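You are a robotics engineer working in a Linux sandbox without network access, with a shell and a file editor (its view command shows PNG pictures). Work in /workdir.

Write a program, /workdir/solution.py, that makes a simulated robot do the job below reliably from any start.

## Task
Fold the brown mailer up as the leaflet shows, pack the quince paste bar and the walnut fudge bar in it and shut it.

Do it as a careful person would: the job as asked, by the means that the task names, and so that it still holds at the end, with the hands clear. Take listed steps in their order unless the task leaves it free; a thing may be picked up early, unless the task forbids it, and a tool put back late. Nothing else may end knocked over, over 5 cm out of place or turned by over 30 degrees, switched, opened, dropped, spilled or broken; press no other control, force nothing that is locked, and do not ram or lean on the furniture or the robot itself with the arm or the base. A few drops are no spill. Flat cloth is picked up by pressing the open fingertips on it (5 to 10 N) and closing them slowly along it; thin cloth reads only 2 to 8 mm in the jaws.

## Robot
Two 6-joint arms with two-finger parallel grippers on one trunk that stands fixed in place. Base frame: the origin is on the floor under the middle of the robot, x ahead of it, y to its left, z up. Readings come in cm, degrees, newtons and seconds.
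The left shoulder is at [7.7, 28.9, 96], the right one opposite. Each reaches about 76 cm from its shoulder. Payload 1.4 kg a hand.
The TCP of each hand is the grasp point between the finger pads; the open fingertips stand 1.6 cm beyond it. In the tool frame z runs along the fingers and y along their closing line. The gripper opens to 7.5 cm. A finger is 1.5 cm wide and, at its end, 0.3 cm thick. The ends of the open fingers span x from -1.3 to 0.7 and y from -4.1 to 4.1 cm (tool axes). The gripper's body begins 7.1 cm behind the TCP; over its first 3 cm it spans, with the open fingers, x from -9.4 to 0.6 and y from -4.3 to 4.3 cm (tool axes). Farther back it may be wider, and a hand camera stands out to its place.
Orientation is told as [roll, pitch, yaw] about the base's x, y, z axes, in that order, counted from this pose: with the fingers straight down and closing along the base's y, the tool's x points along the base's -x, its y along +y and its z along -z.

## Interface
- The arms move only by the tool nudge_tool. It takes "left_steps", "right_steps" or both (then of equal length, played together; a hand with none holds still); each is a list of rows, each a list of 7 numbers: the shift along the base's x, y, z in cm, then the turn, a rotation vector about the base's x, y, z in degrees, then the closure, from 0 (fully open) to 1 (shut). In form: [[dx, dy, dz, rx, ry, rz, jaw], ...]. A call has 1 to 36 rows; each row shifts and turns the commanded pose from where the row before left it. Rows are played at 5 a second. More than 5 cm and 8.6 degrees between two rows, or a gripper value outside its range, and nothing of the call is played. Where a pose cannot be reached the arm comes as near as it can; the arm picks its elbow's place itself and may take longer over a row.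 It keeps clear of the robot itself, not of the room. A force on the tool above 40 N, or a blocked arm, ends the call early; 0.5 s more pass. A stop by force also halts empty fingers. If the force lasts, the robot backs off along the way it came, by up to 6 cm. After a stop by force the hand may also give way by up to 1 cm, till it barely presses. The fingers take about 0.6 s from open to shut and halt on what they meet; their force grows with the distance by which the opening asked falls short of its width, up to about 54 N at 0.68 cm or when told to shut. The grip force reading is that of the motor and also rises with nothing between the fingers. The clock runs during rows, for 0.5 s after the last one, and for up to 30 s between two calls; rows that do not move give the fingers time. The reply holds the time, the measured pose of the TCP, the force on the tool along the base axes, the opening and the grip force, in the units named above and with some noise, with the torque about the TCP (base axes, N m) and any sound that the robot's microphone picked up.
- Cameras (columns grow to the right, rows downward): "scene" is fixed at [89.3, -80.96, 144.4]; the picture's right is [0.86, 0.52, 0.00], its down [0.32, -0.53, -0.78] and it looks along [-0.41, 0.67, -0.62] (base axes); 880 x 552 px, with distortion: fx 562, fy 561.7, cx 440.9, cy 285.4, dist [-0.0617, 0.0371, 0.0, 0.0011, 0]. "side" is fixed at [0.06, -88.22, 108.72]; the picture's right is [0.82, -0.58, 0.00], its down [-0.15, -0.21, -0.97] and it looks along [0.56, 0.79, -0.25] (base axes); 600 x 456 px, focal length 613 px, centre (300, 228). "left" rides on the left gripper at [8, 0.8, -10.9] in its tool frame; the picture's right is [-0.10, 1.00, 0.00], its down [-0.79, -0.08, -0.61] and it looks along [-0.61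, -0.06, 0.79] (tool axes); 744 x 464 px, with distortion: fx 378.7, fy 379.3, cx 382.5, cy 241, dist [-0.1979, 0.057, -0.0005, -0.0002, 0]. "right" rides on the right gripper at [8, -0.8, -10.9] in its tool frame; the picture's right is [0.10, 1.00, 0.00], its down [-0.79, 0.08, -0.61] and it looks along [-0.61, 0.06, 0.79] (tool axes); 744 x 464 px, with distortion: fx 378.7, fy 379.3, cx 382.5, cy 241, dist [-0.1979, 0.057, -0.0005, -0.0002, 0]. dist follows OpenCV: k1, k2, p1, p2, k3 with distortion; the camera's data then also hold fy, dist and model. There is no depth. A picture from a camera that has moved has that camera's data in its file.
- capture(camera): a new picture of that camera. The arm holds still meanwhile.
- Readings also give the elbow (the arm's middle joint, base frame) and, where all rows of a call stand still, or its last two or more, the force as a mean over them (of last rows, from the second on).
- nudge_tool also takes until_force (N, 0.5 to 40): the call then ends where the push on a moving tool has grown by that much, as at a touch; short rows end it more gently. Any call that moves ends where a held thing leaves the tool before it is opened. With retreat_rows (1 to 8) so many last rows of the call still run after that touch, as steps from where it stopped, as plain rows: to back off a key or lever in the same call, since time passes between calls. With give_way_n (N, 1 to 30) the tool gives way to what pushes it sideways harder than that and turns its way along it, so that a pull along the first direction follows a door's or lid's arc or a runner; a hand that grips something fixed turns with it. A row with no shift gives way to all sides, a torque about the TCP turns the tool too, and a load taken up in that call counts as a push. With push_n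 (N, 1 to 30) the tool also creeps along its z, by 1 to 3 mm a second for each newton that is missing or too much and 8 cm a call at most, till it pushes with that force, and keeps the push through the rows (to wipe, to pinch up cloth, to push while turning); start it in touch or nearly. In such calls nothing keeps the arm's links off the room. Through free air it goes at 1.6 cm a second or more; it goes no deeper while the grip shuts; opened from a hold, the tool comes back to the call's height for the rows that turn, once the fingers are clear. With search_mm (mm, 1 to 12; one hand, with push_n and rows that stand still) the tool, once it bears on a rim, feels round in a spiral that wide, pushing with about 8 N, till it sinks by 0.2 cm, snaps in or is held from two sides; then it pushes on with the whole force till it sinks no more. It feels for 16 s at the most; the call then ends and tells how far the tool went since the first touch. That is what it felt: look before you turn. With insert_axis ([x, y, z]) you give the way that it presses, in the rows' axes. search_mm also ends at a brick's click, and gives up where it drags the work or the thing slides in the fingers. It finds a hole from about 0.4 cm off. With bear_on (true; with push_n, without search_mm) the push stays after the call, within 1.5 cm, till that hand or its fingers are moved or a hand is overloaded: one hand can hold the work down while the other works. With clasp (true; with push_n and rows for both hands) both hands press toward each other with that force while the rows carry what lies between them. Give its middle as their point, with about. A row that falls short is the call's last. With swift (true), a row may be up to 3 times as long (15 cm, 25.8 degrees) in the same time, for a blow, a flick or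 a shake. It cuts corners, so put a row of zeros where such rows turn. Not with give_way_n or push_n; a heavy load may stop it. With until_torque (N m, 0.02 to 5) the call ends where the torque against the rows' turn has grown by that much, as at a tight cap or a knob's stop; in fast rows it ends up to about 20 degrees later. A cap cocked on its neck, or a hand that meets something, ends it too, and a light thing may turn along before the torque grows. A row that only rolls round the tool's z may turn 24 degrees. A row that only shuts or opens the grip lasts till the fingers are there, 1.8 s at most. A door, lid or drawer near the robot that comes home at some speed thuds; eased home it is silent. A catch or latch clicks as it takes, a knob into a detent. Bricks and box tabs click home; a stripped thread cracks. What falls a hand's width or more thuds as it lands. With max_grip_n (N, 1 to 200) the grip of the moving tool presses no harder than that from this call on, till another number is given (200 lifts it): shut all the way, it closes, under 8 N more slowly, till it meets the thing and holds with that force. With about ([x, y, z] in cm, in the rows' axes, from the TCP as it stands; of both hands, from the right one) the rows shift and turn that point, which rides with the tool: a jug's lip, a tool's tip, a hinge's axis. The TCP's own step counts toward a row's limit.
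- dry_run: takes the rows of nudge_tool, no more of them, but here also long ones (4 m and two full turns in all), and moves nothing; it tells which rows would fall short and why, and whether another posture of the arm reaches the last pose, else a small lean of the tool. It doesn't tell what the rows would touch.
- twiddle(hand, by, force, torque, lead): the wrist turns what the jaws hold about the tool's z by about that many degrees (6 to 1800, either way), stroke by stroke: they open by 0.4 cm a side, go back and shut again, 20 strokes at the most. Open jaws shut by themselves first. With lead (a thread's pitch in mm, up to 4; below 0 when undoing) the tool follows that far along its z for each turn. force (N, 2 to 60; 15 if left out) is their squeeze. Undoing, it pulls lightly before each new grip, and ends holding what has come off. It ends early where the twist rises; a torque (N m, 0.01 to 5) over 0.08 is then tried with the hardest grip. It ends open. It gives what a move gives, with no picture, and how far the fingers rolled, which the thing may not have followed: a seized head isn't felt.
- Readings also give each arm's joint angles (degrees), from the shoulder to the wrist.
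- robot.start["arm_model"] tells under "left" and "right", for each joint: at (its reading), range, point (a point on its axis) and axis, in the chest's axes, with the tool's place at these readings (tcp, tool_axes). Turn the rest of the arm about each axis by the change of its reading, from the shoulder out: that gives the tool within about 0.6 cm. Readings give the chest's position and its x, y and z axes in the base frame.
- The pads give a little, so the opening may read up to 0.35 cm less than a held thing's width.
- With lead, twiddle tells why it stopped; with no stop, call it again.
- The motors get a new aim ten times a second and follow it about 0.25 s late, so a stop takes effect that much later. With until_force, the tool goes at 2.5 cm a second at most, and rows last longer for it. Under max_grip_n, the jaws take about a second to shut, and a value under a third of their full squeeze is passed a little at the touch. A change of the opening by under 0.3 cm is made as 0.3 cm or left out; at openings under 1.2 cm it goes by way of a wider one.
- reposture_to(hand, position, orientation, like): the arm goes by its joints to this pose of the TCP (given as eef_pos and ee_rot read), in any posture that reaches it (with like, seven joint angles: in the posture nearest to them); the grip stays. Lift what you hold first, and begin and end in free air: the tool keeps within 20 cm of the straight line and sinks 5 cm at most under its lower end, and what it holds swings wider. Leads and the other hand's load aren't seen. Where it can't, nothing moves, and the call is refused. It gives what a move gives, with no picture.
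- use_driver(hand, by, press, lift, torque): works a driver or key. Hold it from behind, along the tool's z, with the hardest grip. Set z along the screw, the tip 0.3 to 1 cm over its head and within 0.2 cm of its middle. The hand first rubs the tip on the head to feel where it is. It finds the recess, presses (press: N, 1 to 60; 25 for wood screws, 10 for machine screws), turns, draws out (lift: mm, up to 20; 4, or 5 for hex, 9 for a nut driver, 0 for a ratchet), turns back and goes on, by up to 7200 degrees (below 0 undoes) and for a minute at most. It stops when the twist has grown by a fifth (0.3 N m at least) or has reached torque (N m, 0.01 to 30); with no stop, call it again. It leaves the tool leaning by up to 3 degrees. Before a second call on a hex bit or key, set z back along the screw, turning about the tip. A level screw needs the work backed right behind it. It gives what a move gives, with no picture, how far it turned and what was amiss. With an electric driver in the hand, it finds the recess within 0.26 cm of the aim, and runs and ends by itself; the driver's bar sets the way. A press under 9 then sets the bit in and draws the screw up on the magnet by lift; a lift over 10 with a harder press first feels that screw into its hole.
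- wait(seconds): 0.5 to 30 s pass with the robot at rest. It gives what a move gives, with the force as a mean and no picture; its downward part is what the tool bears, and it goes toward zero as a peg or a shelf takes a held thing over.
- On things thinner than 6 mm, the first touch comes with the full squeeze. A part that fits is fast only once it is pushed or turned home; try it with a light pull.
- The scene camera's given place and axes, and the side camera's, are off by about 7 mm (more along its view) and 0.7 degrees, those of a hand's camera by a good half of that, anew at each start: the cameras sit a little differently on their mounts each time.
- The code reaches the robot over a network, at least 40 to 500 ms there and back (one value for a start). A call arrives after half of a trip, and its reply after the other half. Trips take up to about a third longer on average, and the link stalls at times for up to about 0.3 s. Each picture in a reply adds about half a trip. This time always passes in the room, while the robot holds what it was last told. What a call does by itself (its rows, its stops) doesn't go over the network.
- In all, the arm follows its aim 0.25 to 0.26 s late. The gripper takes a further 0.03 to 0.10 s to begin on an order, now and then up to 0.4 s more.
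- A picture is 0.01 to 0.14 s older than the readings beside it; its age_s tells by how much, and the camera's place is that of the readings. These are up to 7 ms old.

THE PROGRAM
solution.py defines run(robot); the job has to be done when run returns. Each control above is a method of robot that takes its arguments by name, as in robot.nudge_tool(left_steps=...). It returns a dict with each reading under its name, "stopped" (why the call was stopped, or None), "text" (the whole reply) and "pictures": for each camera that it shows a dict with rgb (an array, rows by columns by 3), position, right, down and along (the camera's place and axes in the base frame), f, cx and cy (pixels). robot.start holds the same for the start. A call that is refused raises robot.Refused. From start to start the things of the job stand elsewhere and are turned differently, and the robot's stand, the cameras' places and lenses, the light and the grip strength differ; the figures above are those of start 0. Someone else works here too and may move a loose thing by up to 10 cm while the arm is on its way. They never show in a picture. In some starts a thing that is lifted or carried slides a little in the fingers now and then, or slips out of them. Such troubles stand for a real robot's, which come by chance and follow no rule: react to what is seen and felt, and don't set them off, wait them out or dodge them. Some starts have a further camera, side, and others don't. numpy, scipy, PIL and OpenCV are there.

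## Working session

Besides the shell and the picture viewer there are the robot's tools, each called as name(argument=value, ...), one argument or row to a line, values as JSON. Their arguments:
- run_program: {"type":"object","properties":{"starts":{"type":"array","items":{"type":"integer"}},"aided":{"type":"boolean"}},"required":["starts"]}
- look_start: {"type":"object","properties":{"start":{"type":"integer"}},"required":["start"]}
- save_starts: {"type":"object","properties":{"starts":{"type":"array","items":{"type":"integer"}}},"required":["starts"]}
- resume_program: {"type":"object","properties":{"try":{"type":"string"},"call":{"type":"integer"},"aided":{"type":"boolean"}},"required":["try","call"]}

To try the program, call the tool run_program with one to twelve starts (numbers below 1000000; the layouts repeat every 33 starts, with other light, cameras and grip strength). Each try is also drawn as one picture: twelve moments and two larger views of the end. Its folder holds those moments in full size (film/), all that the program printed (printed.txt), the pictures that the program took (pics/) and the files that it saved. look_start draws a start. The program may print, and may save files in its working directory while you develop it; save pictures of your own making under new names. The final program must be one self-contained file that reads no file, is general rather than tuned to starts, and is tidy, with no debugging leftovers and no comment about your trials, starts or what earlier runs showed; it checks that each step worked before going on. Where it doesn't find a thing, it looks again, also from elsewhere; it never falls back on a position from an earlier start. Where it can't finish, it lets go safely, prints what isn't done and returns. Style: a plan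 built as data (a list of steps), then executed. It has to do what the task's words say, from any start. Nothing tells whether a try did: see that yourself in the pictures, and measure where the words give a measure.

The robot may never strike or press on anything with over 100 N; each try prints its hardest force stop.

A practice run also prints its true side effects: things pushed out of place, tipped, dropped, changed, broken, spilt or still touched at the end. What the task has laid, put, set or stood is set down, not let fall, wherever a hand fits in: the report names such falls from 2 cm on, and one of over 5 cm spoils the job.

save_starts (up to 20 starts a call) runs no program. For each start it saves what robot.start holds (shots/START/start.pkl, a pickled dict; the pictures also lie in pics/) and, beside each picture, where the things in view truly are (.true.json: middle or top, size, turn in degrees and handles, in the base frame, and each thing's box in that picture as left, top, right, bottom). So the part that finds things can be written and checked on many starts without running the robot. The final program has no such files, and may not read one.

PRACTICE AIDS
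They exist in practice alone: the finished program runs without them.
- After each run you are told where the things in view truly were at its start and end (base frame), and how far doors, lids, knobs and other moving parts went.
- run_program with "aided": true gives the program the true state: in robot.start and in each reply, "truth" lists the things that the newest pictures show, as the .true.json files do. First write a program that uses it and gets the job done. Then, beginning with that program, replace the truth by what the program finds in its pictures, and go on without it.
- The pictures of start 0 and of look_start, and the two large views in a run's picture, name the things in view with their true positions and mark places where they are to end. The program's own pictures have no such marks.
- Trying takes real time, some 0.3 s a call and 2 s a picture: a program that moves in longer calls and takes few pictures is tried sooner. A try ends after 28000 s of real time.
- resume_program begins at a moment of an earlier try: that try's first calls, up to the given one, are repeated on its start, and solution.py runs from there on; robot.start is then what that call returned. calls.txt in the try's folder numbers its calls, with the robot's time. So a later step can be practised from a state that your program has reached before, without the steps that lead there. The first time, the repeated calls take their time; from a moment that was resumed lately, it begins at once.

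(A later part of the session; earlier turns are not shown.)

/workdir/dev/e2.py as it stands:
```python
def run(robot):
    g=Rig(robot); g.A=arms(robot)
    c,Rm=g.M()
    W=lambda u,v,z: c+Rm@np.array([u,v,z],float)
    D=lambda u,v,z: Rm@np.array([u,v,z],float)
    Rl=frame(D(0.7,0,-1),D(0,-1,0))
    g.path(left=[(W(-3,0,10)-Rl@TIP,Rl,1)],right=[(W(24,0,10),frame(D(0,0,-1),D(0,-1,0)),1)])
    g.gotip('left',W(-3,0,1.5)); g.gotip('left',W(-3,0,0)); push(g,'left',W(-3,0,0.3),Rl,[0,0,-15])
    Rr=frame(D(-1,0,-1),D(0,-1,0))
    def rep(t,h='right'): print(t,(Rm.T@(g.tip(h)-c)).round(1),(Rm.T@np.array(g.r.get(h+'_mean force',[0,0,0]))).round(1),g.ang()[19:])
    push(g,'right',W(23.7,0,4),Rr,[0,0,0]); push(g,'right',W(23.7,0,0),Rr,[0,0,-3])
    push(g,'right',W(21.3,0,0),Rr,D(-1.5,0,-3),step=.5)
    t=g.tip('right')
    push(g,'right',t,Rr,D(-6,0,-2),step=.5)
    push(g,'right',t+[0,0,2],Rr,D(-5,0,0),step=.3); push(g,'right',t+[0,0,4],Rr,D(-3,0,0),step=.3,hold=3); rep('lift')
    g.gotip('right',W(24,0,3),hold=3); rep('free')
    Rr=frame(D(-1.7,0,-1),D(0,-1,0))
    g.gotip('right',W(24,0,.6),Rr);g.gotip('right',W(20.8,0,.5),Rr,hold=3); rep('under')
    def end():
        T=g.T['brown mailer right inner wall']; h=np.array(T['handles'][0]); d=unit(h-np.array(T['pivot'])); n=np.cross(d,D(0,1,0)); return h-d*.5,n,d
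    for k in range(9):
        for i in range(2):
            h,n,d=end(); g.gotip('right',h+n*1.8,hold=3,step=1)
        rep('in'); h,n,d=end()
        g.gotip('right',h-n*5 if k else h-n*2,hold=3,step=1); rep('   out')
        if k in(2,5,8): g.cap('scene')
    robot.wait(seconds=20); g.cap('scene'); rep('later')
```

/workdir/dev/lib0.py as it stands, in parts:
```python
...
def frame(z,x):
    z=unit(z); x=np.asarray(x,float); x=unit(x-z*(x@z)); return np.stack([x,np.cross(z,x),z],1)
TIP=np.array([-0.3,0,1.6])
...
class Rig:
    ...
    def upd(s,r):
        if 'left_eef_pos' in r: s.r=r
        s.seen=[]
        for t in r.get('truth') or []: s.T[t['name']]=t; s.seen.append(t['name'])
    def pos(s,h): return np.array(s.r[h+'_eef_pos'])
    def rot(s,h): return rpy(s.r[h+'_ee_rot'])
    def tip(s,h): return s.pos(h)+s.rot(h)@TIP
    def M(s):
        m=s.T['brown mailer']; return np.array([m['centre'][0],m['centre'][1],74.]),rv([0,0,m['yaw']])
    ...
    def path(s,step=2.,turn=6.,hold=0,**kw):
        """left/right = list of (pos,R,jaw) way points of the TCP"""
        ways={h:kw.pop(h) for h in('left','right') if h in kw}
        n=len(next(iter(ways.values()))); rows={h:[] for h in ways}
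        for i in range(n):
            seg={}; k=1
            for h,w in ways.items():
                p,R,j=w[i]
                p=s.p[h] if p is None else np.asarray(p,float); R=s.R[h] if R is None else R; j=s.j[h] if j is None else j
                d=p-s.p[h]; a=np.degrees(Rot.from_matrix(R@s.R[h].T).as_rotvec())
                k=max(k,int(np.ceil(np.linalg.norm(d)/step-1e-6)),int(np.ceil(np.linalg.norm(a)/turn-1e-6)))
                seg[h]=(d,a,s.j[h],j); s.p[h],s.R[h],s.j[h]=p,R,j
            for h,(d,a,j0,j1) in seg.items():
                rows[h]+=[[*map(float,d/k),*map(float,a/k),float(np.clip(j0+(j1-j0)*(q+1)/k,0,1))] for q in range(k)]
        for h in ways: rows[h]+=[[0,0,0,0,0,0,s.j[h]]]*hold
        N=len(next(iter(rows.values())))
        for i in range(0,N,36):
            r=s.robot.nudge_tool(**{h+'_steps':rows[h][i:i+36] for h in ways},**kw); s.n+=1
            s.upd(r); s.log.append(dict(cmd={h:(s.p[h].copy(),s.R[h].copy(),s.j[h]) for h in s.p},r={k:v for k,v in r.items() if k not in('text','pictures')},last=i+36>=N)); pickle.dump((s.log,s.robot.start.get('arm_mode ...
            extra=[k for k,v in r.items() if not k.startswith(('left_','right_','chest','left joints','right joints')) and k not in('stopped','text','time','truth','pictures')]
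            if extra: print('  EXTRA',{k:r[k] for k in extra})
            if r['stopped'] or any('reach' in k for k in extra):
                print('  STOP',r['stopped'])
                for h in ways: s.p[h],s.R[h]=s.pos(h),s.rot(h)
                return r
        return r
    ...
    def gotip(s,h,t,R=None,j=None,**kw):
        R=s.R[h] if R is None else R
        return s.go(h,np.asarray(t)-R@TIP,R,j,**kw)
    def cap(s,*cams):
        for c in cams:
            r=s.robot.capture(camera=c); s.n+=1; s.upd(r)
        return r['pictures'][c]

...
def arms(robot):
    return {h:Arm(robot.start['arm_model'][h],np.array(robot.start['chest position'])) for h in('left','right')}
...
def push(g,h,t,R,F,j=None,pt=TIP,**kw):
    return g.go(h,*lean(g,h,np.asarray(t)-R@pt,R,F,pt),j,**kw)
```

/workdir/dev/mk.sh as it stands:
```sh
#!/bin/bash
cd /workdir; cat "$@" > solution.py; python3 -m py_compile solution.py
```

```bash
cd /workdir; sed -i "s/'truth','pictures')\]/'truth','pictures','stops so far')]/" dev/lib0.py; python3 - <<'E'
s=open('/workdir/dev/e2.py').read()
s=s.replace("Rr=frame(D(-1,0,-1),D(0,-1,0))","Rr=frame(D(-.36,0,-1),D(0,-1,0))")
s=s.replace("push(g,'right',t,Rr,D(-6,0,-2),step=.5)","push(g,'right',t,Rr,D(-8,0,-3),step=.5)")
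s=s.replace("t+[0,0,2],Rr,D(-5,0,0)","t+[0,0,1.5],Rr,D(-7,0,0)")
s=s.replace("; rep('lift')\n","; rep('lift')\n    if g.T['brown mailer right outer wall']['now']<3: return\n")
s=s.replace("Rr=frame(D(-1.7,0,-1),D(0,-1,0))","Rr=frame(D(-1.1,0,-1),D(0,-1,0))")
s=s.replace("        g.gotip('right',h-n*5 if k else h-n*2,hold=3,step=1)","        if h[2]<75.5: return\n        o=h-n*5; o[2]=max(o[2],74.5); g.gotip('right',o,hold=3,step=1)")
open('/workdir/dev/e2.py','w').write(s)
E
dev/mk.sh dev/lib0.py dev/e2.py
```

```text
(no output)
```

run_program(
  starts=[30],
  aided=true,
)

```text
start 30: the program ran to its end; ended at 20 s after 10 calls; force stops 0; side effects: sweets box is still touched; picture: runs/015_start30/film.png
truly, at the start (base frame, cm): brown mailer middle [41.5, 4.7, 74.1], turned -96.0 degrees; quince paste bar middle [42.7, 35.6, 74.9], turned -150.0 degrees; brown mailer inside top [41.9, 4.7, 74.3], turned -96.0 degrees; walnut fudge bar middle [43.7, -32.4, 74.8], turned -103.0 degrees; brown mailer right front ear middle [31.8, -5.8, 74.1], turned to -0.0 degrees (shut 90.0, open 0.0); brown mailer right wall top middle [39.8, -11.0, 74.1], turned to 0.0 degrees (shut 90.0, open 0.0); brown mailer right inner wall middle [39.5, -14.3, 74.1], turned to 0.0 degrees (shut 90.0, open 0.0); brown mailer right outer wall middle [40.2, -7.6, 74.1], turned to -0.0 degrees (shut 90.0, open 0.0); brown mailer left front ear middle [34.2, 17.1, 74.1], turned to -0.0 degrees (shut 90.0, open 0.0); brown mailer front wall middle [32.9, 5.7, 74.1], turned to 0.0 degrees (shut 90.0, open 0.0); brown mailer right back ear middle [48.8, -7.6, 74.1], turned to 0.0 degrees (shut 90.0, open 0.0); brown mailer left outer wall middle [42.8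, 17.1, 74.1], turned to -0.0 degrees (shut 90.0, open 0.0); brown mailer left wall top middle [43.2, 20.4, 74.1], turned to 0.0 degrees (shut 90.0, open 0.0); brown mailer left inner wall middle [43.5, 23.7, 74.1], turned to 0.0 degrees (shut 90.0, open 0.0); brown mailer back wall middle [50.2, 3.8, 74.1], turned to -0.0 degrees (shut 90.0, open 0.0); brown mailer left back ear middle [51.3, 15.3, 74.1], turned to 0.0 degrees (shut 90.0, open 0.0)
truly, at the end (base frame, cm): brown mailer middle [41.5, 4.7, 74.1], turned -96.0 degrees; quince paste bar middle [42.7, 35.6, 74.9], turned -150.0 degrees; brown mailer inside top [41.9, 4.7, 74.3], turned -96.0 degrees; walnut fudge bar middle [43.7, -32.4, 74.8], turned -103.0 degrees; brown mailer right inner wall middle [39.5, -14.3, 74.2], turned to 0.7 degrees (shut 90.0, open 0.0); brown mailer right wall top middle [39.8, -11.0, 74.2], turned to 0.5 degrees (shut 90.0, open 0.0); brown mailer left outer wall middle [42.8, 17.1, 74.1], turned to 0.0 degrees (shut 90.0, open 0.0); brown mailer front wall middle [32.9, 5.7, 74.1], turned to 0.0 degrees (shut 90.0, open 0.0); brown mailer back wall middle [50.2, 3.8, 74.1], turned to 0.0 degrees (shut 90.0, open 0.0); brown mailer right outer wall middle [40.2, -7.6, 74.1], turned to -0.0 degrees (shut 90.0, open 0.0); brown mailer left front ear middle [34.2, 17.1, 74.2], turned to 0.0 degrees (shut 90.0, open 0.0); brown mailer left back ear middle [51.3, 15.3, 74.2], turned to 0.0 degrees (shut 90.0, open 0.0); brown mailer left wall top middle [43.2, 20.4, 74.1], turned to -0.0 degrees (shut 90.0, open 0.0); brown mailer right front ear middle [31.8, -5.8, 74.2], turned to -0.0 degrees (shut 90.0, open 0.0); brown mailer right back ear middle [48.8, -7.6, 74.2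], turned to 0.0 degrees (shut 90.0, open 0.0); brown mailer left inner wall middle [43.5, 23.7, 74.1], turned to -0.0 degrees (shut 90.0, open 0.0)
truly, parts that move: brown mailer right front ear turns from 90 (shut) to 0 (open) degrees: -0 at the start, -0 to -0 on the way, -0 at the end; brown mailer right wall top turns from 90 (shut) to 0 (open) degrees: 0 at the start, 0 to 3.6 on the way, 0.5 at the end; brown mailer right inner wall turns from 90 (shut) to 0 (open) degrees: 0 at the start, 0 to 3.4 on the way, 0.7 at the end; brown mailer right outer wall turns from 90 (shut) to 0 (open) degrees: -0 at the start, -0 to 1.9 on the way, -0 at the end; brown mailer left front ear turns from 90 (shut) to 0 (open) degrees: -0 at the start, -0 to -0 on the way, 0 at the end; brown mailer front wall turns from 90 (shut) to 0 (open) degrees: 0 at the start, 0 to 0 on the way, 0 at the end; brown mailer right back ear turns from 90 (shut) to 0 (open) degrees: 0 at the start, 0 to 0 on the way, 0 at the end; brown mailer left outer wall turns from 90 (shut) to 0 (open) degrees: -0 at the start, -0 to -0 on the way, 0 at the end
lift [20.7 -0.4  4. ] [-0.2  0.4 -1. ] y-96 t0
```

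```bash
cd /workdir
cat > dev/e2.py <<'E'
def run(robot):
    g=Rig(robot); g.A=arms(robot)
    c,Rm=g.M()
    W=lambda u,v,z: c+Rm@np.array([u,v,z],float)
    D=lambda u,v,z: Rm@np.array([u,v,z],float)
    Rl=frame(D(0.7,0,-1),D(0,-1,0))
    g.path(left=[(W(-3,0,10)-Rl@TIP,Rl,1)],right=[(W(21,0,10),frame(D(0,0,-1),D(0,-1,0)),0)])
    g.gotip('left',W(-3,0,1.5)); g.gotip('left',W(-3,0,0)); push(g,'left',W(-3,0,0.3),Rl,[0,0,-15])
    A=lambda: '/'.join('%.0f'%g.T['brown mailer right %s'%k]['now'] for k in('outer wall','wall top','inner wall'))
    for tilt,F in ((12,4),(25,4),(12,8),(25,8),(40,6)):
        Rr=frame(D(-np.tan(np.radians(tilt)),0,-1),D(0,-1,0))
        pt=TIP+[0,3.75*np.sign((Rr.T@D(1,0,0))[1]),0]
        P=lambda: g.pos('right')+g.rot('right')@pt
        push(g,'right',W(23.3,0,4),Rr,[0,0,0],0,pt); push(g,'right',W(23.3,0,0),Rr,[0,0,-3],0,pt)
        push(g,'right',W(21.3,0,0),Rr,D(-1.5,0,-3),0,pt,step=.5)
        t=P(); push(g,'right',t,Rr,D(-F,0,-3),0,pt,step=.5); o=[(Rm.T@(P()-c)).round(1)]
        if tilt==12: g.cap('right')
        for z in (1,2,3,4.5,6):
            push(g,'right',t+D(-z*z/16,0,z),Rr,D(-F,0,0)*(1 if z<3.5 else .6),0,pt,step=.5); o+=['%.1f,%.1f:'%tuple((Rm.T@(P()-c))[[0,2]])+A()]
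            if g.T['brown mailer right inner wall']['handles'][0][2]<74.3 and z>1: break
        print(tilt,F,*o)
        if z==6: break
        push(g,'right',W(22,0,5),Rr,[0,0,0],0,pt)
    g.cap('right','scene')
    push(g,'right',W(26,0,6),Rr,[0,0,0],0,pt); print(A())
E
dev/mk.sh dev/lib0.py dev/e2.py
```

```text
(no output)
```

run_program(
  starts=[30],
  aided=true,
)

```text
start 30: the program ran to its end; ended at 24 s after 17 calls; force stops 0; side effects: sweets box is still touched; picture: runs/016_start30/film.png
truly, at the start (base frame, cm): brown mailer middle [41.5, 4.7, 74.1], turned -96.0 degrees; quince paste bar middle [42.7, 35.6, 74.9], turned -150.0 degrees; brown mailer inside top [41.9, 4.7, 74.3], turned -96.0 degrees; walnut fudge bar middle [43.7, -32.4, 74.8], turned -103.0 degrees; brown mailer right front ear middle [31.8, -5.8, 74.1], turned to -0.0 degrees (shut 90.0, open 0.0); brown mailer right wall top middle [39.8, -11.0, 74.1], turned to 0.0 degrees (shut 90.0, open 0.0); brown mailer right inner wall middle [39.5, -14.3, 74.1], turned to 0.0 degrees (shut 90.0, open 0.0); brown mailer right outer wall middle [40.2, -7.6, 74.1], turned to -0.0 degrees (shut 90.0, open 0.0); brown mailer left front ear middle [34.2, 17.1, 74.1], turned to -0.0 degrees (shut 90.0, open 0.0); brown mailer front wall middle [32.9, 5.7, 74.1], turned to 0.0 degrees (shut 90.0, open 0.0); brown mailer right back ear middle [48.8, -7.6, 74.1], turned to 0.0 degrees (shut 90.0, open 0.0); brown mailer left outer wall middle [42.8, 17.1, 74.1], turned to -0.0 degrees (shut 90.0, open 0.0); brown mailer left wall top middle [43.2, 20.4, 74.1], turned to 0.0 degrees (shut 90.0, open 0.0); brown mailer left inner wall middle [43.5, 23.7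, 74.1], turned to 0.0 degrees (shut 90.0, open 0.0); brown mailer back wall middle [50.2, 3.8, 74.1], turned to -0.0 degrees (shut 90.0, open 0.0); brown mailer left back ear middle [51.3, 15.3, 74.1], turned to 0.0 degrees (shut 90.0, open 0.0)
truly, at the end (base frame, cm): brown mailer middle [41.5, 4.7, 74.1], turned -96.0 degrees; quince paste bar middle [42.7, 35.6, 74.9], turned -150.0 degrees; brown mailer inside top [41.9, 4.7, 74.3], turned -96.0 degrees; walnut fudge bar middle [43.7, -32.4, 74.8], turned -103.0 degrees; brown mailer left outer wall middle [42.8, 17.1, 74.2], turned to 0.0 degrees (shut 90.0, open 0.0); brown mailer right inner wall middle [39.5, -14.3, 74.2], turned to -0.2 degrees (shut 90.0, open 0.0); brown mailer back wall middle [50.2, 3.8, 74.1], turned to 0.0 degrees (shut 90.0, open 0.0); brown mailer front wall middle [32.9, 5.7, 74.2], turned to 0.0 degrees (shut 90.0, open 0.0); brown mailer right wall top middle [39.8, -11.0, 74.2], turned to -0.2 degrees (shut 90.0, open 0.0); brown mailer left back ear middle [51.3, 15.3, 74.2], turned to 0.0 degrees (shut 90.0, open 0.0); brown mailer left front ear middle [34.2, 17.1, 74.2], turned to 0.0 degrees (shut 90.0, open 0.0); brown mailer left wall top middle [43.2, 20.4, 74.2], turned to -0.0 degrees (shut 90.0, open 0.0); brown mailer right outer wall middle [40.2, -7.6, 74.2], turned to 0.2 degrees (shut 90.0, open 0.0); brown mailer left inner wall middle [43.5, 23.7, 74.2], turned to -0.0 degrees (shut 90.0, open 0.0); brown mailer right front ear middle [31.8, -5.8, 74.2], turned to 0.0 degrees (shut 90.0, open 0.0); brown mailer right back ear middle [48.8, -7.6, 74.2], turned to 0.0 degrees (shut 90.0, open 0.0)
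truly, parts that move: brown mailer right front ear turns from 90 (shut) to 0 (open) degrees: -0 at the start, -0 to -0 on the way, 0 at the end; brown mailer right wall top turns from 90 (shut) to 0 (open) degrees: 0 at the start, -0.2 to 8.7 on the way, -0.2 at the end; brown mailer right inner wall turns from 90 (shut) to 0 (open) degrees: 0 at the start, -0.2 to 8.1 on the way, -0.2 at the end; brown mailer right outer wall turns from 90 (shut) to 0 (open) degrees: -0 at the start, -0 to 9.2 on the way, 0.2 at the end; brown mailer left front ear turns from 90 (shut) to 0 (open) degrees: -0 at the start, -0 to -0 on the way, 0 at the end; brown mailer front wall turns from 90 (shut) to 0 (open) degrees: 0 at the start, 0 to 0 on the way, 0 at the end; brown mailer right back ear turns from 90 (shut) to 0 (open) degrees: 0 at the start, 0 to 0 on the way, 0 at the end; brown mailer left outer wall turns from 90 (shut) to 0 (open) degrees: -0 at the start, -0 to -0 on the way, 0 at the end
12 4 [22.2 -0.1  0. ] 22.1,0.4:2/0/0 22.0,1.4:4/2/2 21.8,2.4:6/6/5 21.5,3.8:9/9/8 18.9,5.6:0/-0/-0
0/-0/-0
```

```bash
cd /workdir; ls; ls dev runs; cat dev/lib0.py
```

```text
__pycache__
dev
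pics
runs
shots
solution.py
start0
view
dev:
avg.npy
e1.py
e2.py
fitk.py
geo.py
lib0.py
mk.sh
mont.py
rect.py
rect2.py
show.py
summ.py
templ.py

runs:
003_start0
004_start16
005_start16
006_start30
007_start30
008_start30
009_start30
010_start30
011_start30
012_start30
013_start30
014_start30
015_start30
016_start30
import numpy as np, pickle, time
from scipy.spatial.transform import Rotation as Rot, Slerp
np.set_printoptions(precision=2, suppress=True, linewidth=200)
R0=np.diag([-1.,1.,-1.])
def rpy(a): return Rot.from_euler('xyz',a,degrees=True).as_matrix()@R0
def to_rpy(R): return Rot.from_matrix(R@R0).as_euler('xyz',degrees=True)
def rv(v): return Rot.from_rotvec(np.radians(v)).as_matrix()
def unit(v): v=np.asarray(v,float); return v/np.linalg.norm(v)
def frame(z,x):
    z=unit(z); x=np.asarray(x,float); x=unit(x-z*(x@z)); return np.stack([x,np.cross(z,x),z],1)
TIP=np.array([-0.3,0,1.6])
SHORT={'brown mailer ':'','left ':'L','right ':'R','front ':'f','back ':'b','inner wall':'in','outer wall':'out','wall top':'top','lid wing':'wing','tuck flap':'tuck'}
class Rig:
    def __init__(s,robot):
        s.robot=robot; s.r=robot.start; s.n=0
        s.p={h:np.array(s.r[h+'_eef_pos']) for h in('left','right')}
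        s.R={h:rpy(s.r[h+'_ee_rot']) for h in('left','right')}
        s.j={h:round(1-s.r[h+'_width']/7.5,2) for h in('left','right')}
        s.T={}; s.upd(s.r); s.log=[]
    def upd(s,r):
        if 'left_eef_pos' in r: s.r=r
        s.seen=[]
        for t in r.get('truth') or []: s.T[t['name']]=t; s.seen.append(t['name'])
    def pos(s,h): return np.array(s.r[h+'_eef_pos'])
    def rot(s,h): return rpy(s.r[h+'_ee_rot'])
    def tip(s,h): return s.pos(h)+s.rot(h)@TIP
    def M(s):
        m=s.T['brown mailer']; return np.array([m['centre'][0],m['centre'][1],74.]),rv([0,0,m['yaw']])
    def ang(s):
        o=[]
        for k in s.seen:
            t=s.T[k]
            if 'now' in t and abs(t['now'])>=1:
                for a,b in SHORT.items(): k=k.replace(a,b)
                o.append('%s=%.0f'%(k,t['now']))
        m=s.T['brown mailer']
        return 'M%s y%.0f t%.0f '%(m['centre'],m['yaw'],m['tilt'])+' '.join(o)
    def state(s,h):
        return '%s p%s e%s er%s F%s w%.2f'%(h[0],s.pos(h),s.pos(h)-s.p[h],np.degrees(Rot.from_matrix(s.rot(h)@s.R[h].T).as_rotvec()).round(1),np.array(s.r[h+'_ft_force']),s.r[h+'_width'])
    def path(s,step=2.,turn=6.,hold=0,**kw):
        """left/right = list of (pos,R,jaw) way points of the TCP"""
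        ways={h:kw.pop(h) for h in('left','right') if h in kw}
        n=len(next(iter(ways.values()))); rows={h:[] for h in ways}
        for i in range(n):
            seg={}; k=1
            for h,w in ways.items():
                p,R,j=w[i]
                p=s.p[h] if p is None else np.asarray(p,float); R=s.R[h] if R is None else R; j=s.j[h] if j is None else j
                d=p-s.p[h]; a=np.degrees(Rot.from_matrix(R@s.R[h].T).as_rotvec())
                k=max(k,int(np.ceil(np.linalg.norm(d)/step-1e-6)),int(np.ceil(np.linalg.norm(a)/turn-1e-6)))
                seg[h]=(d,a,s.j[h],j); s.p[h],s.R[h],s.j[h]=p,R,j
            for h,(d,a,j0,j1) in seg.items():
                rows[h]+=[[*map(float,d/k),*map(float,a/k),float(np.clip(j0+(j1-j0)*(q+1)/k,0,1))] for q in range(k)]
        for h in ways: rows[h]+=[[0,0,0,0,0,0,s.j[h]]]*hold
        N=len(next(iter(rows.values())))
        for i in range(0,N,36):
            r=s.robot.nudge_tool(**{h+'_steps':rows[h][i:i+36] for h in ways},**kw); s.n+=1
            s.upd(r); s.log.append(dict(cmd={h:(s.p[h].copy(),s.R[h].copy(),s.j[h]) for h in s.p},r={k:v for k,v in r.items() if k not in('text','pictures')},last=i+36>=N)); pickle.dump((s.log,s.robot.start.get('arm_model')),open('log.pkl','wb'))
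            extra=[k for k,v in r.items() if not k.startswith(('left_','right_','chest','left joints','right joints')) and k not in('stopped','text','time','truth','pictures','stops so far')]
            if extra: print('  EXTRA',{k:r[k] for k in extra})
            if r['stopped'] or any('reach' in k for k in extra):
                print('  STOP',r['stopped'])
                for h in ways: s.p[h],s.R[h]=s.pos(h),s.rot(h)
                return r
        return r
    def go(s,h,p=None,R=None,j=None,**kw): return s.path(**{h:[(p,R,j)]},**kw)
    def gotip(s,h,t,R=None,j=None,**kw):
        R=s.R[h] if R is None else R
        return s.go(h,np.asarray(t)-R@TIP,R,j,**kw)
    def cap(s,*cams):
        for c in cams:
            r=s.robot.capture(camera=c); s.n+=1; s.upd(r)
        return r['pictures'][c]

class Arm:
    J=[0,1,3,4,5,6]
    def __init__(s,m,chest):
        s.at=np.array(m['at'])[s.J]; s.pt=np.array(m['point'])[s.J]+chest; s.ax=np.array([unit(m['axis'][i]) for i in s.J])
        s.rng=np.array(m['range'])[s.J]; s.p0=np.array(m['tcp'])+chest
        u,_,vt=np.linalg.svd(np.array(m['tool_axes']).T); s.R0=u@vt
    def fk(s,q):
        R=np.eye(3); t=np.zeros(3); P=[];A=[]
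        for i in range(6):
            P.append(R@s.pt[i]+t); A.append(R@s.ax[i])
            Q=rv(s.ax[i]*(q[i]-s.at[i])); t=t+R@(s.pt[i]-Q@s.pt[i]); R=R@Q
        return R@s.p0+t,R@s.R0,np.array(P),np.array(A)
    def jac(s,q,pt=None):
        p,R,P,A=s.fk(q); p=p if pt is None else p+R@pt
        return np.vstack([np.cross(A,p-P).T,A.T])
    def ik(s,p,R,q):
        q=np.array(q,float)
        for _ in range(60):
            p1,R1,P,A=s.fk(q); e=np.r_[p-p1,20*Rot.from_matrix(R@R1.T).as_rotvec()]
            if np.linalg.norm(e)<1e-3: break
            J=np.vstack([np.cross(A,p1-P).T,20*A.T])
            d=np.degrees(np.linalg.solve(J.T@J+.5*np.eye(6),J.T@e)); q=np.clip(q+d*min(1,20/abs(d).max()),*s.rng.T)
        return q,np.linalg.norm(e)
def arms(robot):
    return {h:Arm(robot.start['arm_model'][h],np.array(robot.start['chest position'])) for h in('left','right')}
KP=np.array([80,80,80,10,10,10.])
def lean(g,h,p,R,F,pt=TIP):
    """command pose at which the tool, held at (p,R), pushes with F at pt"""
    A=g.A[h]; q,e=A.ik(p,R,np.array(g.r[h+'_joint angles'])[A.J])
    if e>.1: print('  IK',h,e,q)
    dq=np.degrees(A.jac(q,pt)[:3].T@np.asarray(F,float)/100/KP)
    p1,R1=A.fk(q+dq)[:2]; p0,R0_=A.fk(q)[:2]
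    return p+p1-p0,R1@R0_.T@R
def push(g,h,t,R,F,j=None,pt=TIP,**kw):
    return g.go(h,*lean(g,h,np.asarray(t)-R@pt,R,F,pt),j,**kw)
```

```bash
cd /workdir; cat dev/e2.py; cat dev/show.py; cat dev/mk.sh; cat dev/rect.py; cat shots/30/pics/000_scene.true.json | head -150
```

```text
def run(robot):
    g=Rig(robot); g.A=arms(robot)
    c,Rm=g.M()
    W=lambda u,v,z: c+Rm@np.array([u,v,z],float)
    D=lambda u,v,z: Rm@np.array([u,v,z],float)
    Rl=frame(D(0.7,0,-1),D(0,-1,0))
    g.path(left=[(W(-3,0,10)-Rl@TIP,Rl,1)],right=[(W(21,0,10),frame(D(0,0,-1),D(0,-1,0)),0)])
    g.gotip('left',W(-3,0,1.5)); g.gotip('left',W(-3,0,0)); push(g,'left',W(-3,0,0.3),Rl,[0,0,-15])
    A=lambda: '/'.join('%.0f'%g.T['brown mailer right %s'%k]['now'] for k in('outer wall','wall top','inner wall'))
    for tilt,F in ((12,4),(25,4),(12,8),(25,8),(40,6)):
        Rr=frame(D(-np.tan(np.radians(tilt)),0,-1),D(0,-1,0))
        pt=TIP+[0,3.75*np.sign((Rr.T@D(1,0,0))[1]),0]
        P=lambda: g.pos('right')+g.rot('right')@pt
        push(g,'right',W(23.3,0,4),Rr,[0,0,0],0,pt); push(g,'right',W(23.3,0,0),Rr,[0,0,-3],0,pt)
        push(g,'right',W(21.3,0,0),Rr,D(-1.5,0,-3),0,pt,step=.5)
        t=P(); push(g,'right',t,Rr,D(-F,0,-3),0,pt,step=.5); o=[(Rm.T@(P()-c)).round(1)]
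        if tilt==12: g.cap('right')
        for z in (1,2,3,4.5,6):
            push(g,'right',t+D(-z*z/16,0,z),Rr,D(-F,0,0)*(1 if z<3.5 else .6),0,pt,step=.5); o+=['%.1f,%.1f:'%tuple((Rm.T@(P()-c))[[0,2]])+A()]
            if g.T['brown mailer right inner wall']['handles'][0][2]<74.3 and z>1: break
        print(tilt,F,*o)
        if z==6: break
        push(g,'right',W(22,0,5),Rr,[0,0,0],0,pt)
    g.cap('right','scene')
    push(g,'right',W(26,0,6),Rr,[0,0,0],0,pt); print(A())
#!/usr/bin/env python3
"""show.py RUN [glob] [cols] [scale] [first last] -> view/s.jpg"""
import sys,glob,cv2,numpy as np,os
run=glob.glob(f'/workdir/runs/{int(sys.argv[1]):03d}_*')[0]
pats=(sys.argv[2] if len(sys.argv)>2 else '*').split(',')
cols=int(sys.argv[3]) if len(sys.argv)>3 else 3
W=int(sys.argv[4]) if len(sys.argv)>4 else 600
fs=sorted({f for p in pats for f in glob.glob(f'{run}/pics/{p}.png')+glob.glob(f'{run}/{p}.png')+glob.glob(f'{run}/{p}.jpg') if 'film.png' not in f})
if len(sys.argv)>6:
    fs=[f for f in fs if int(sys.argv[5])<=int(os.path.basename(f).split('_')[0])<=int(sys.argv[6])]
else: fs=[f for f in fs if not os.path.basename(f).startswith('000')]
H=int(W*.627); ims=[]
for f in fs:
    im=cv2.imread(f); k=min(W/im.shape[1],H/im.shape[0]); im=cv2.resize(im,None,fx=k,fy=k,interpolation=cv2.INTER_AREA)[:H,:W]
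    c=np.zeros((H,W,3),np.uint8); c[:im.shape[0],:im.shape[1]]=im
    cv2.putText(c,os.path.basename(f)[:-4],(5,18),0,.55,(0,255,0),2); ims.append(c)
while len(ims)%cols: ims.append(ims[0]*0)
cv2.imwrite('/workdir/view/s.jpg',np.vstack([np.hstack(ims[i:i+cols]) for i in range(0,len(ims),cols)]),[1,88]); print(len(fs))
#!/bin/bash
cd /workdir; cat "$@" > solution.py; python3 -m py_compile solution.py
import json,glob,pickle,numpy as np,cv2,sys
def proj(p,P):
    d=P-p['position']; x=d@p['right']; y=d@p['down']; z=d@p['along']
    x=x/z;y=y/z
    k=p.get('dist',np.zeros(5)); r2=x*x+y*y
    f=1+k[0]*r2+k[1]*r2*r2+k[4]*r2**3
    xd=x*f+2*k[2]*x*y+k[3]*(r2+2*x*x); yd=y*f+k[2]*(r2+2*y*y)+2*k[3]*x*y
    return np.stack([xd*p['f']+p['cx'],yd*p.get('fy',p['f'])+p['cy']],-1)
ims=[]
for i in (4,8,3,13):
    s=pickle.load(open(f'shots/{i}/start.pkl','rb'))
    m=json.load(open(f'shots/{i}/pics/000_scene.true.json'))['things'][0]
    a=np.radians(m['yaw']);u=np.array([np.cos(a),np.sin(a),0]);v=np.array([-np.sin(a),np.cos(a),0])
    U,V=np.meshgrid(np.arange(-25,25,.0625),np.arange(32,-15,-.0625))
    P=np.array(m['centre'])+U[...,None]*u+V[...,None]*v+[0,0,.1]
    q=proj(s['pictures']['scene'],P).astype(np.float32)
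    ims.append(cv2.remap(s['pictures']['scene']['rgb'][:,:,::-1],q[...,0],q[...,1],cv2.INTER_CUBIC))
cv2.imwrite('view/rect.jpg',np.vstack([np.hstack(ims[:2]),np.hstack(ims[2:])]))
{"time_s": 0.0, "things": [{"name": "brown mailer", "centre": [41.5, 4.7, 74.1], "size": [18.6, 11.3, 0.3], "yaw": -96.0, "tilt": 0, "foot_top_z": [74.0, 74.3], "box": [425, 265, 517, 338]}, {"name": "quince paste bar", "centre": [42.7, 35.6, 74.9], "size": [13.0, 4.6, 1.9], "yaw": -150.0, "tilt": 0, "foot_top_z": [74.0, 75.9], "box": [481, 204, 542, 227]}, {"name": "brown mailer inside", "top": [41.9, 4.7, 74.3], "size": [14.2, 8.6], "yaw": -96.0}, {"name": "walnut fudge bar", "centre": [43.7, -32.4, 74.8], "size": [12.5, 4.4, 1.7], "yaw": -103.0, "tilt": 0, "foot_top_z": [74.0, 75.7], "box": [381, 422, 456, 510]}, {"name": "brown mailer right front ear", "centre": [31.8, -5.8, 74.1], "handles": [[32.0, -7.8, 74.1]], "moves": "turns", "axis": [-0.99, 0.11, 0.0], "pivot": [31.8, -3.3, 74.1], "now": -0.0, "shut_open": [90.0, 0.0], "box": [390, 312, 424, 338]}, {"name": "brown mailer right wall top", "centre": [39.8, -11.0, 74.1], "moves": "turns", "axis": [-0.99, 0.11, 0.0], "pivot": [39.9, -10.6, 74.1], "now": 0.0, "shut_open": [90.0, 0.0], "box": [410, 344, 471, 365]}, {"name": "brown mailer right inner wall", "centre": [39.5, -14.3, 74.1], "handles": [[39.3, -16.5, 74.1]], "moves": "turns", "axis": [-0.99, 0.11, 0.0], "pivot": [39.8, -11.3, 74.1], "now": 0.0, "shut_open": [90.0, 0.0], "box": [396, 346, 469, 390]}, {"name": "brown mailer right outer wall", "centre": [40.2, -7.6, 74.1], "moves": "turns", "axis": [-0.99, 0.11, 0.0], "pivot": [40.5, -4.5, 74.1], "now": -0.0, "shut_open": [90.0, 0.0], "box": [408, 321, 485, 363]}, {"name": "brown mailer left front ear", "centre": [34.2, 17.1, 74.1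], "handles": [[34.8, 19.0, 74.1]], "moves": "turns", "axis": [0.99, -0.11, 0.0], "pivot": [33.7, 14.6, 74.1], "now": -0.0, "shut_open": [90.0, 0.0], "box": [436, 248, 469, 266]}, {"name": "brown mailer front wall", "centre": [32.9, 5.7, 74.1], "moves": "turns", "axis": [0.11, 0.99, 0.0], "pivot": [35.9, 5.3, 74.1], "now": 0.0, "shut_open": [90.0, 0.0], "box": [395, 259, 462, 321]}, {"name": "brown mailer right back ear", "centre": [48.8, -7.6, 74.1], "handles": [[48.2, -9.5, 74.1]], "moves": "turns", "axis": [-0.99, 0.11, 0.0], "pivot": [49.3, -5.1, 74.1], "now": 0.0, "shut_open": [90.0, 0.0], "box": [478, 338, 519, 365]}, {"name": "brown mailer left outer wall", "centre": [42.8, 17.1, 74.1], "moves": "turns", "axis": [0.99, -0.11, 0.0], "pivot": [42.5, 14.0, 74.1], "now": -0.0, "shut_open": [90.0, 0.0], "box": [463, 249, 526, 278]}, {"name": "brown mailer left wall top", "centre": [43.2, 20.4, 74.1], "moves": "turns", "axis": [0.99, -0.11, 0.0], "pivot": [43.2, 20.1, 74.1], "now": 0.0, "shut_open": [90.0, 0.0], "box": [475, 249, 525, 261]}, {"name": "brown mailer left inner wall", "centre": [43.5, 23.7, 74.1], "handles": [[43.8, 26.0, 74.1]], "moves": "turns", "axis": [0.99, -0.11, 0.0], "pivot": [43.2, 20.8, 74.1], "now": 0.0, "shut_open": [90.0, 0.0], "box": [476, 234, 532, 260]}, {"name": "brown mailer back wall", "centre": [50.2, 3.8, 74.1], "moves": "turns", "axis": [-0.11, -0.99, 0.0], "pivot": [47.1, 4.1, 74.1], "now": -0.0, "shut_open": [90.0, 0.0], "box": [486, 279, 548, 347]}, {"name": "brown mailer left back ear", "centre": [51.3, 15.3, 74.1], "handles": [[51.1, 17.2, 74.1]], "moves": "turns", "axis": [0.99, -0.11, 0.0], "pivot": [51.2, 12.7, 74.1], "now": 0.0, "shut_open": [90.0, 0.0], "box": [518, 265, 549, 285]}]}
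```

View /workdir/start0/pics/000_scene.png

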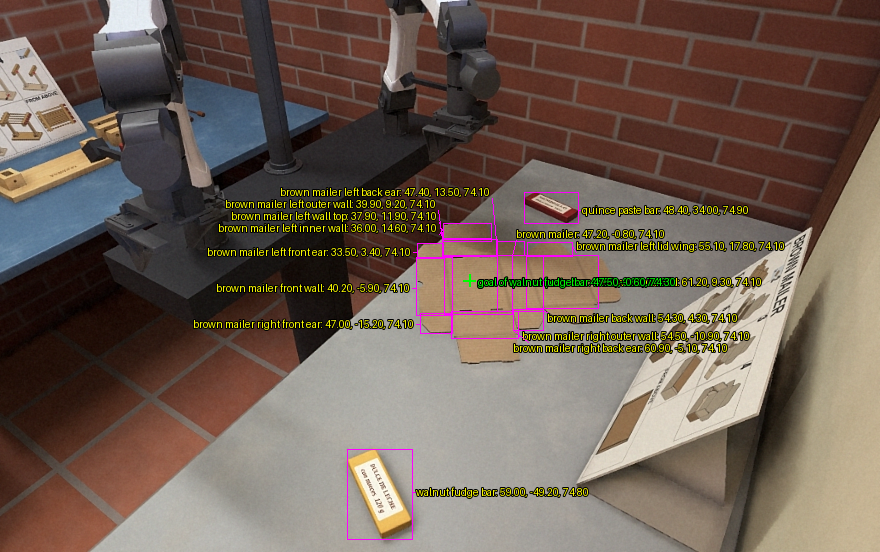

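```bash
cd /workdir; ls shots/30/pics; python3 dev/show.py 16 '*' 2 700; cat runs/016_start30/printed.txt; cat runs/016_start30/calls.txt
```

```text
000_left.json
000_left.png
000_left.true.json
000_right.json
000_right.png
000_right.true.json
000_scene.json
000_scene.png
000_scene.true.json
000_side.json
000_side.png
000_side.true.json
3
12 4 [22.2 -0.1  0. ] 22.1,0.4:2/0/0 22.0,1.4:4/2/2 21.8,2.4:6/6/5 21.5,3.8:9/9/8 18.9,5.6:0/-0/-0
0/-0/-0
1 2.7 s nudge_tool
2 4.6 s nudge_tool
3 5.6 s nudge_tool
4 7.0 s nudge_tool
5 8.4 s nudge_tool
6 9.8 s nudge_tool
7 11.8 s nudge_tool
8 13.2 s nudge_tool
9 13.5 s capture
10 15.3 s nudge_tool
11 16.7 s nudge_tool
12 18.1 s nudge_tool
13 19.6 s nudge_tool
14 21.3 s nudge_tool
15 21.6 s capture
16 22.1 s capture
17 23.9 s nudge_tool
```

```bash
cd /workdir; cat > dev/e3.py <<'EOF'
def run(robot):
    g=Rig(robot); g.A=arms(robot)
    c,Rm=g.M()
    W=lambda u,v,z: c+Rm@np.array([u,v,z],float)
    D=lambda u,v,z: Rm@np.array([u,v,z],float)
    Rl=frame(D(0.7,0,-1),D(0,-1,0))
    g.path(left=[(W(-3,0,10)-Rl@TIP,Rl,1)],right=[(W(21,0,10),frame(D(0,0,-1),D(0,-1,0)),0)])
    g.gotip('left',W(-3,0,1.5)); g.gotip('left',W(-3,0,0)); push(g,'left',W(-3,0,0.3),Rl,[0,0,-15])
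    A=lambda: '/'.join('%.0f'%g.T['brown mailer right %s'%k]['now'] for k in('outer wall','wall top','inner wall'))
    tilt,F=12,4
    Rr=frame(D(-np.tan(np.radians(tilt)),0,-1),D(0,-1,0))
    pt=TIP+[0,3.75*np.sign((Rr.T@D(1,0,0))[1]),0]
    P=lambda: g.pos('right')+g.rot('right')@pt
    push(g,'right',W(23.3,0,4),Rr,[0,0,0],0,pt); push(g,'right',W(23.3,0,0),Rr,[0,0,-3],0,pt)
    push(g,'right',W(21.3,0,0),Rr,D(-1.5,0,-3),0,pt,step=.5)
    t=P(); push(g,'right',t,Rr,D(-F,0,-3),0,pt,step=.5); o=[(Rm.T@(P()-c)).round(1)]
    for th in (15,30,45,60,75,90,105,120):
        a=np.radians(th); L=6.3
        push(g,'right',t+D(-L*(1-np.cos(a)),0,L*np.sin(a)),Rr,D(-F*np.cos(a),0,-F*np.sin(a)*.7),0,pt,step=.5); o+=['%.1f,%.1f:'%tuple((Rm.T@(P()-c))[[0,2]])+A()]
        if g.T['brown mailer right inner wall']['handles'][0][2]<74.3 and th>15: break
    print(tilt,F,*o)
    g.cap('right','scene')
    push(g,'right',P()+[0,0,5],Rr,[0,0,0],0,pt); print(A())
    g.upd(robot.wait(seconds=5)); print(A())
    g.cap('right','scene');print(A())
EOF
dev/mk.sh dev/lib0.py dev/e3.py
```

```text
(no output)
```

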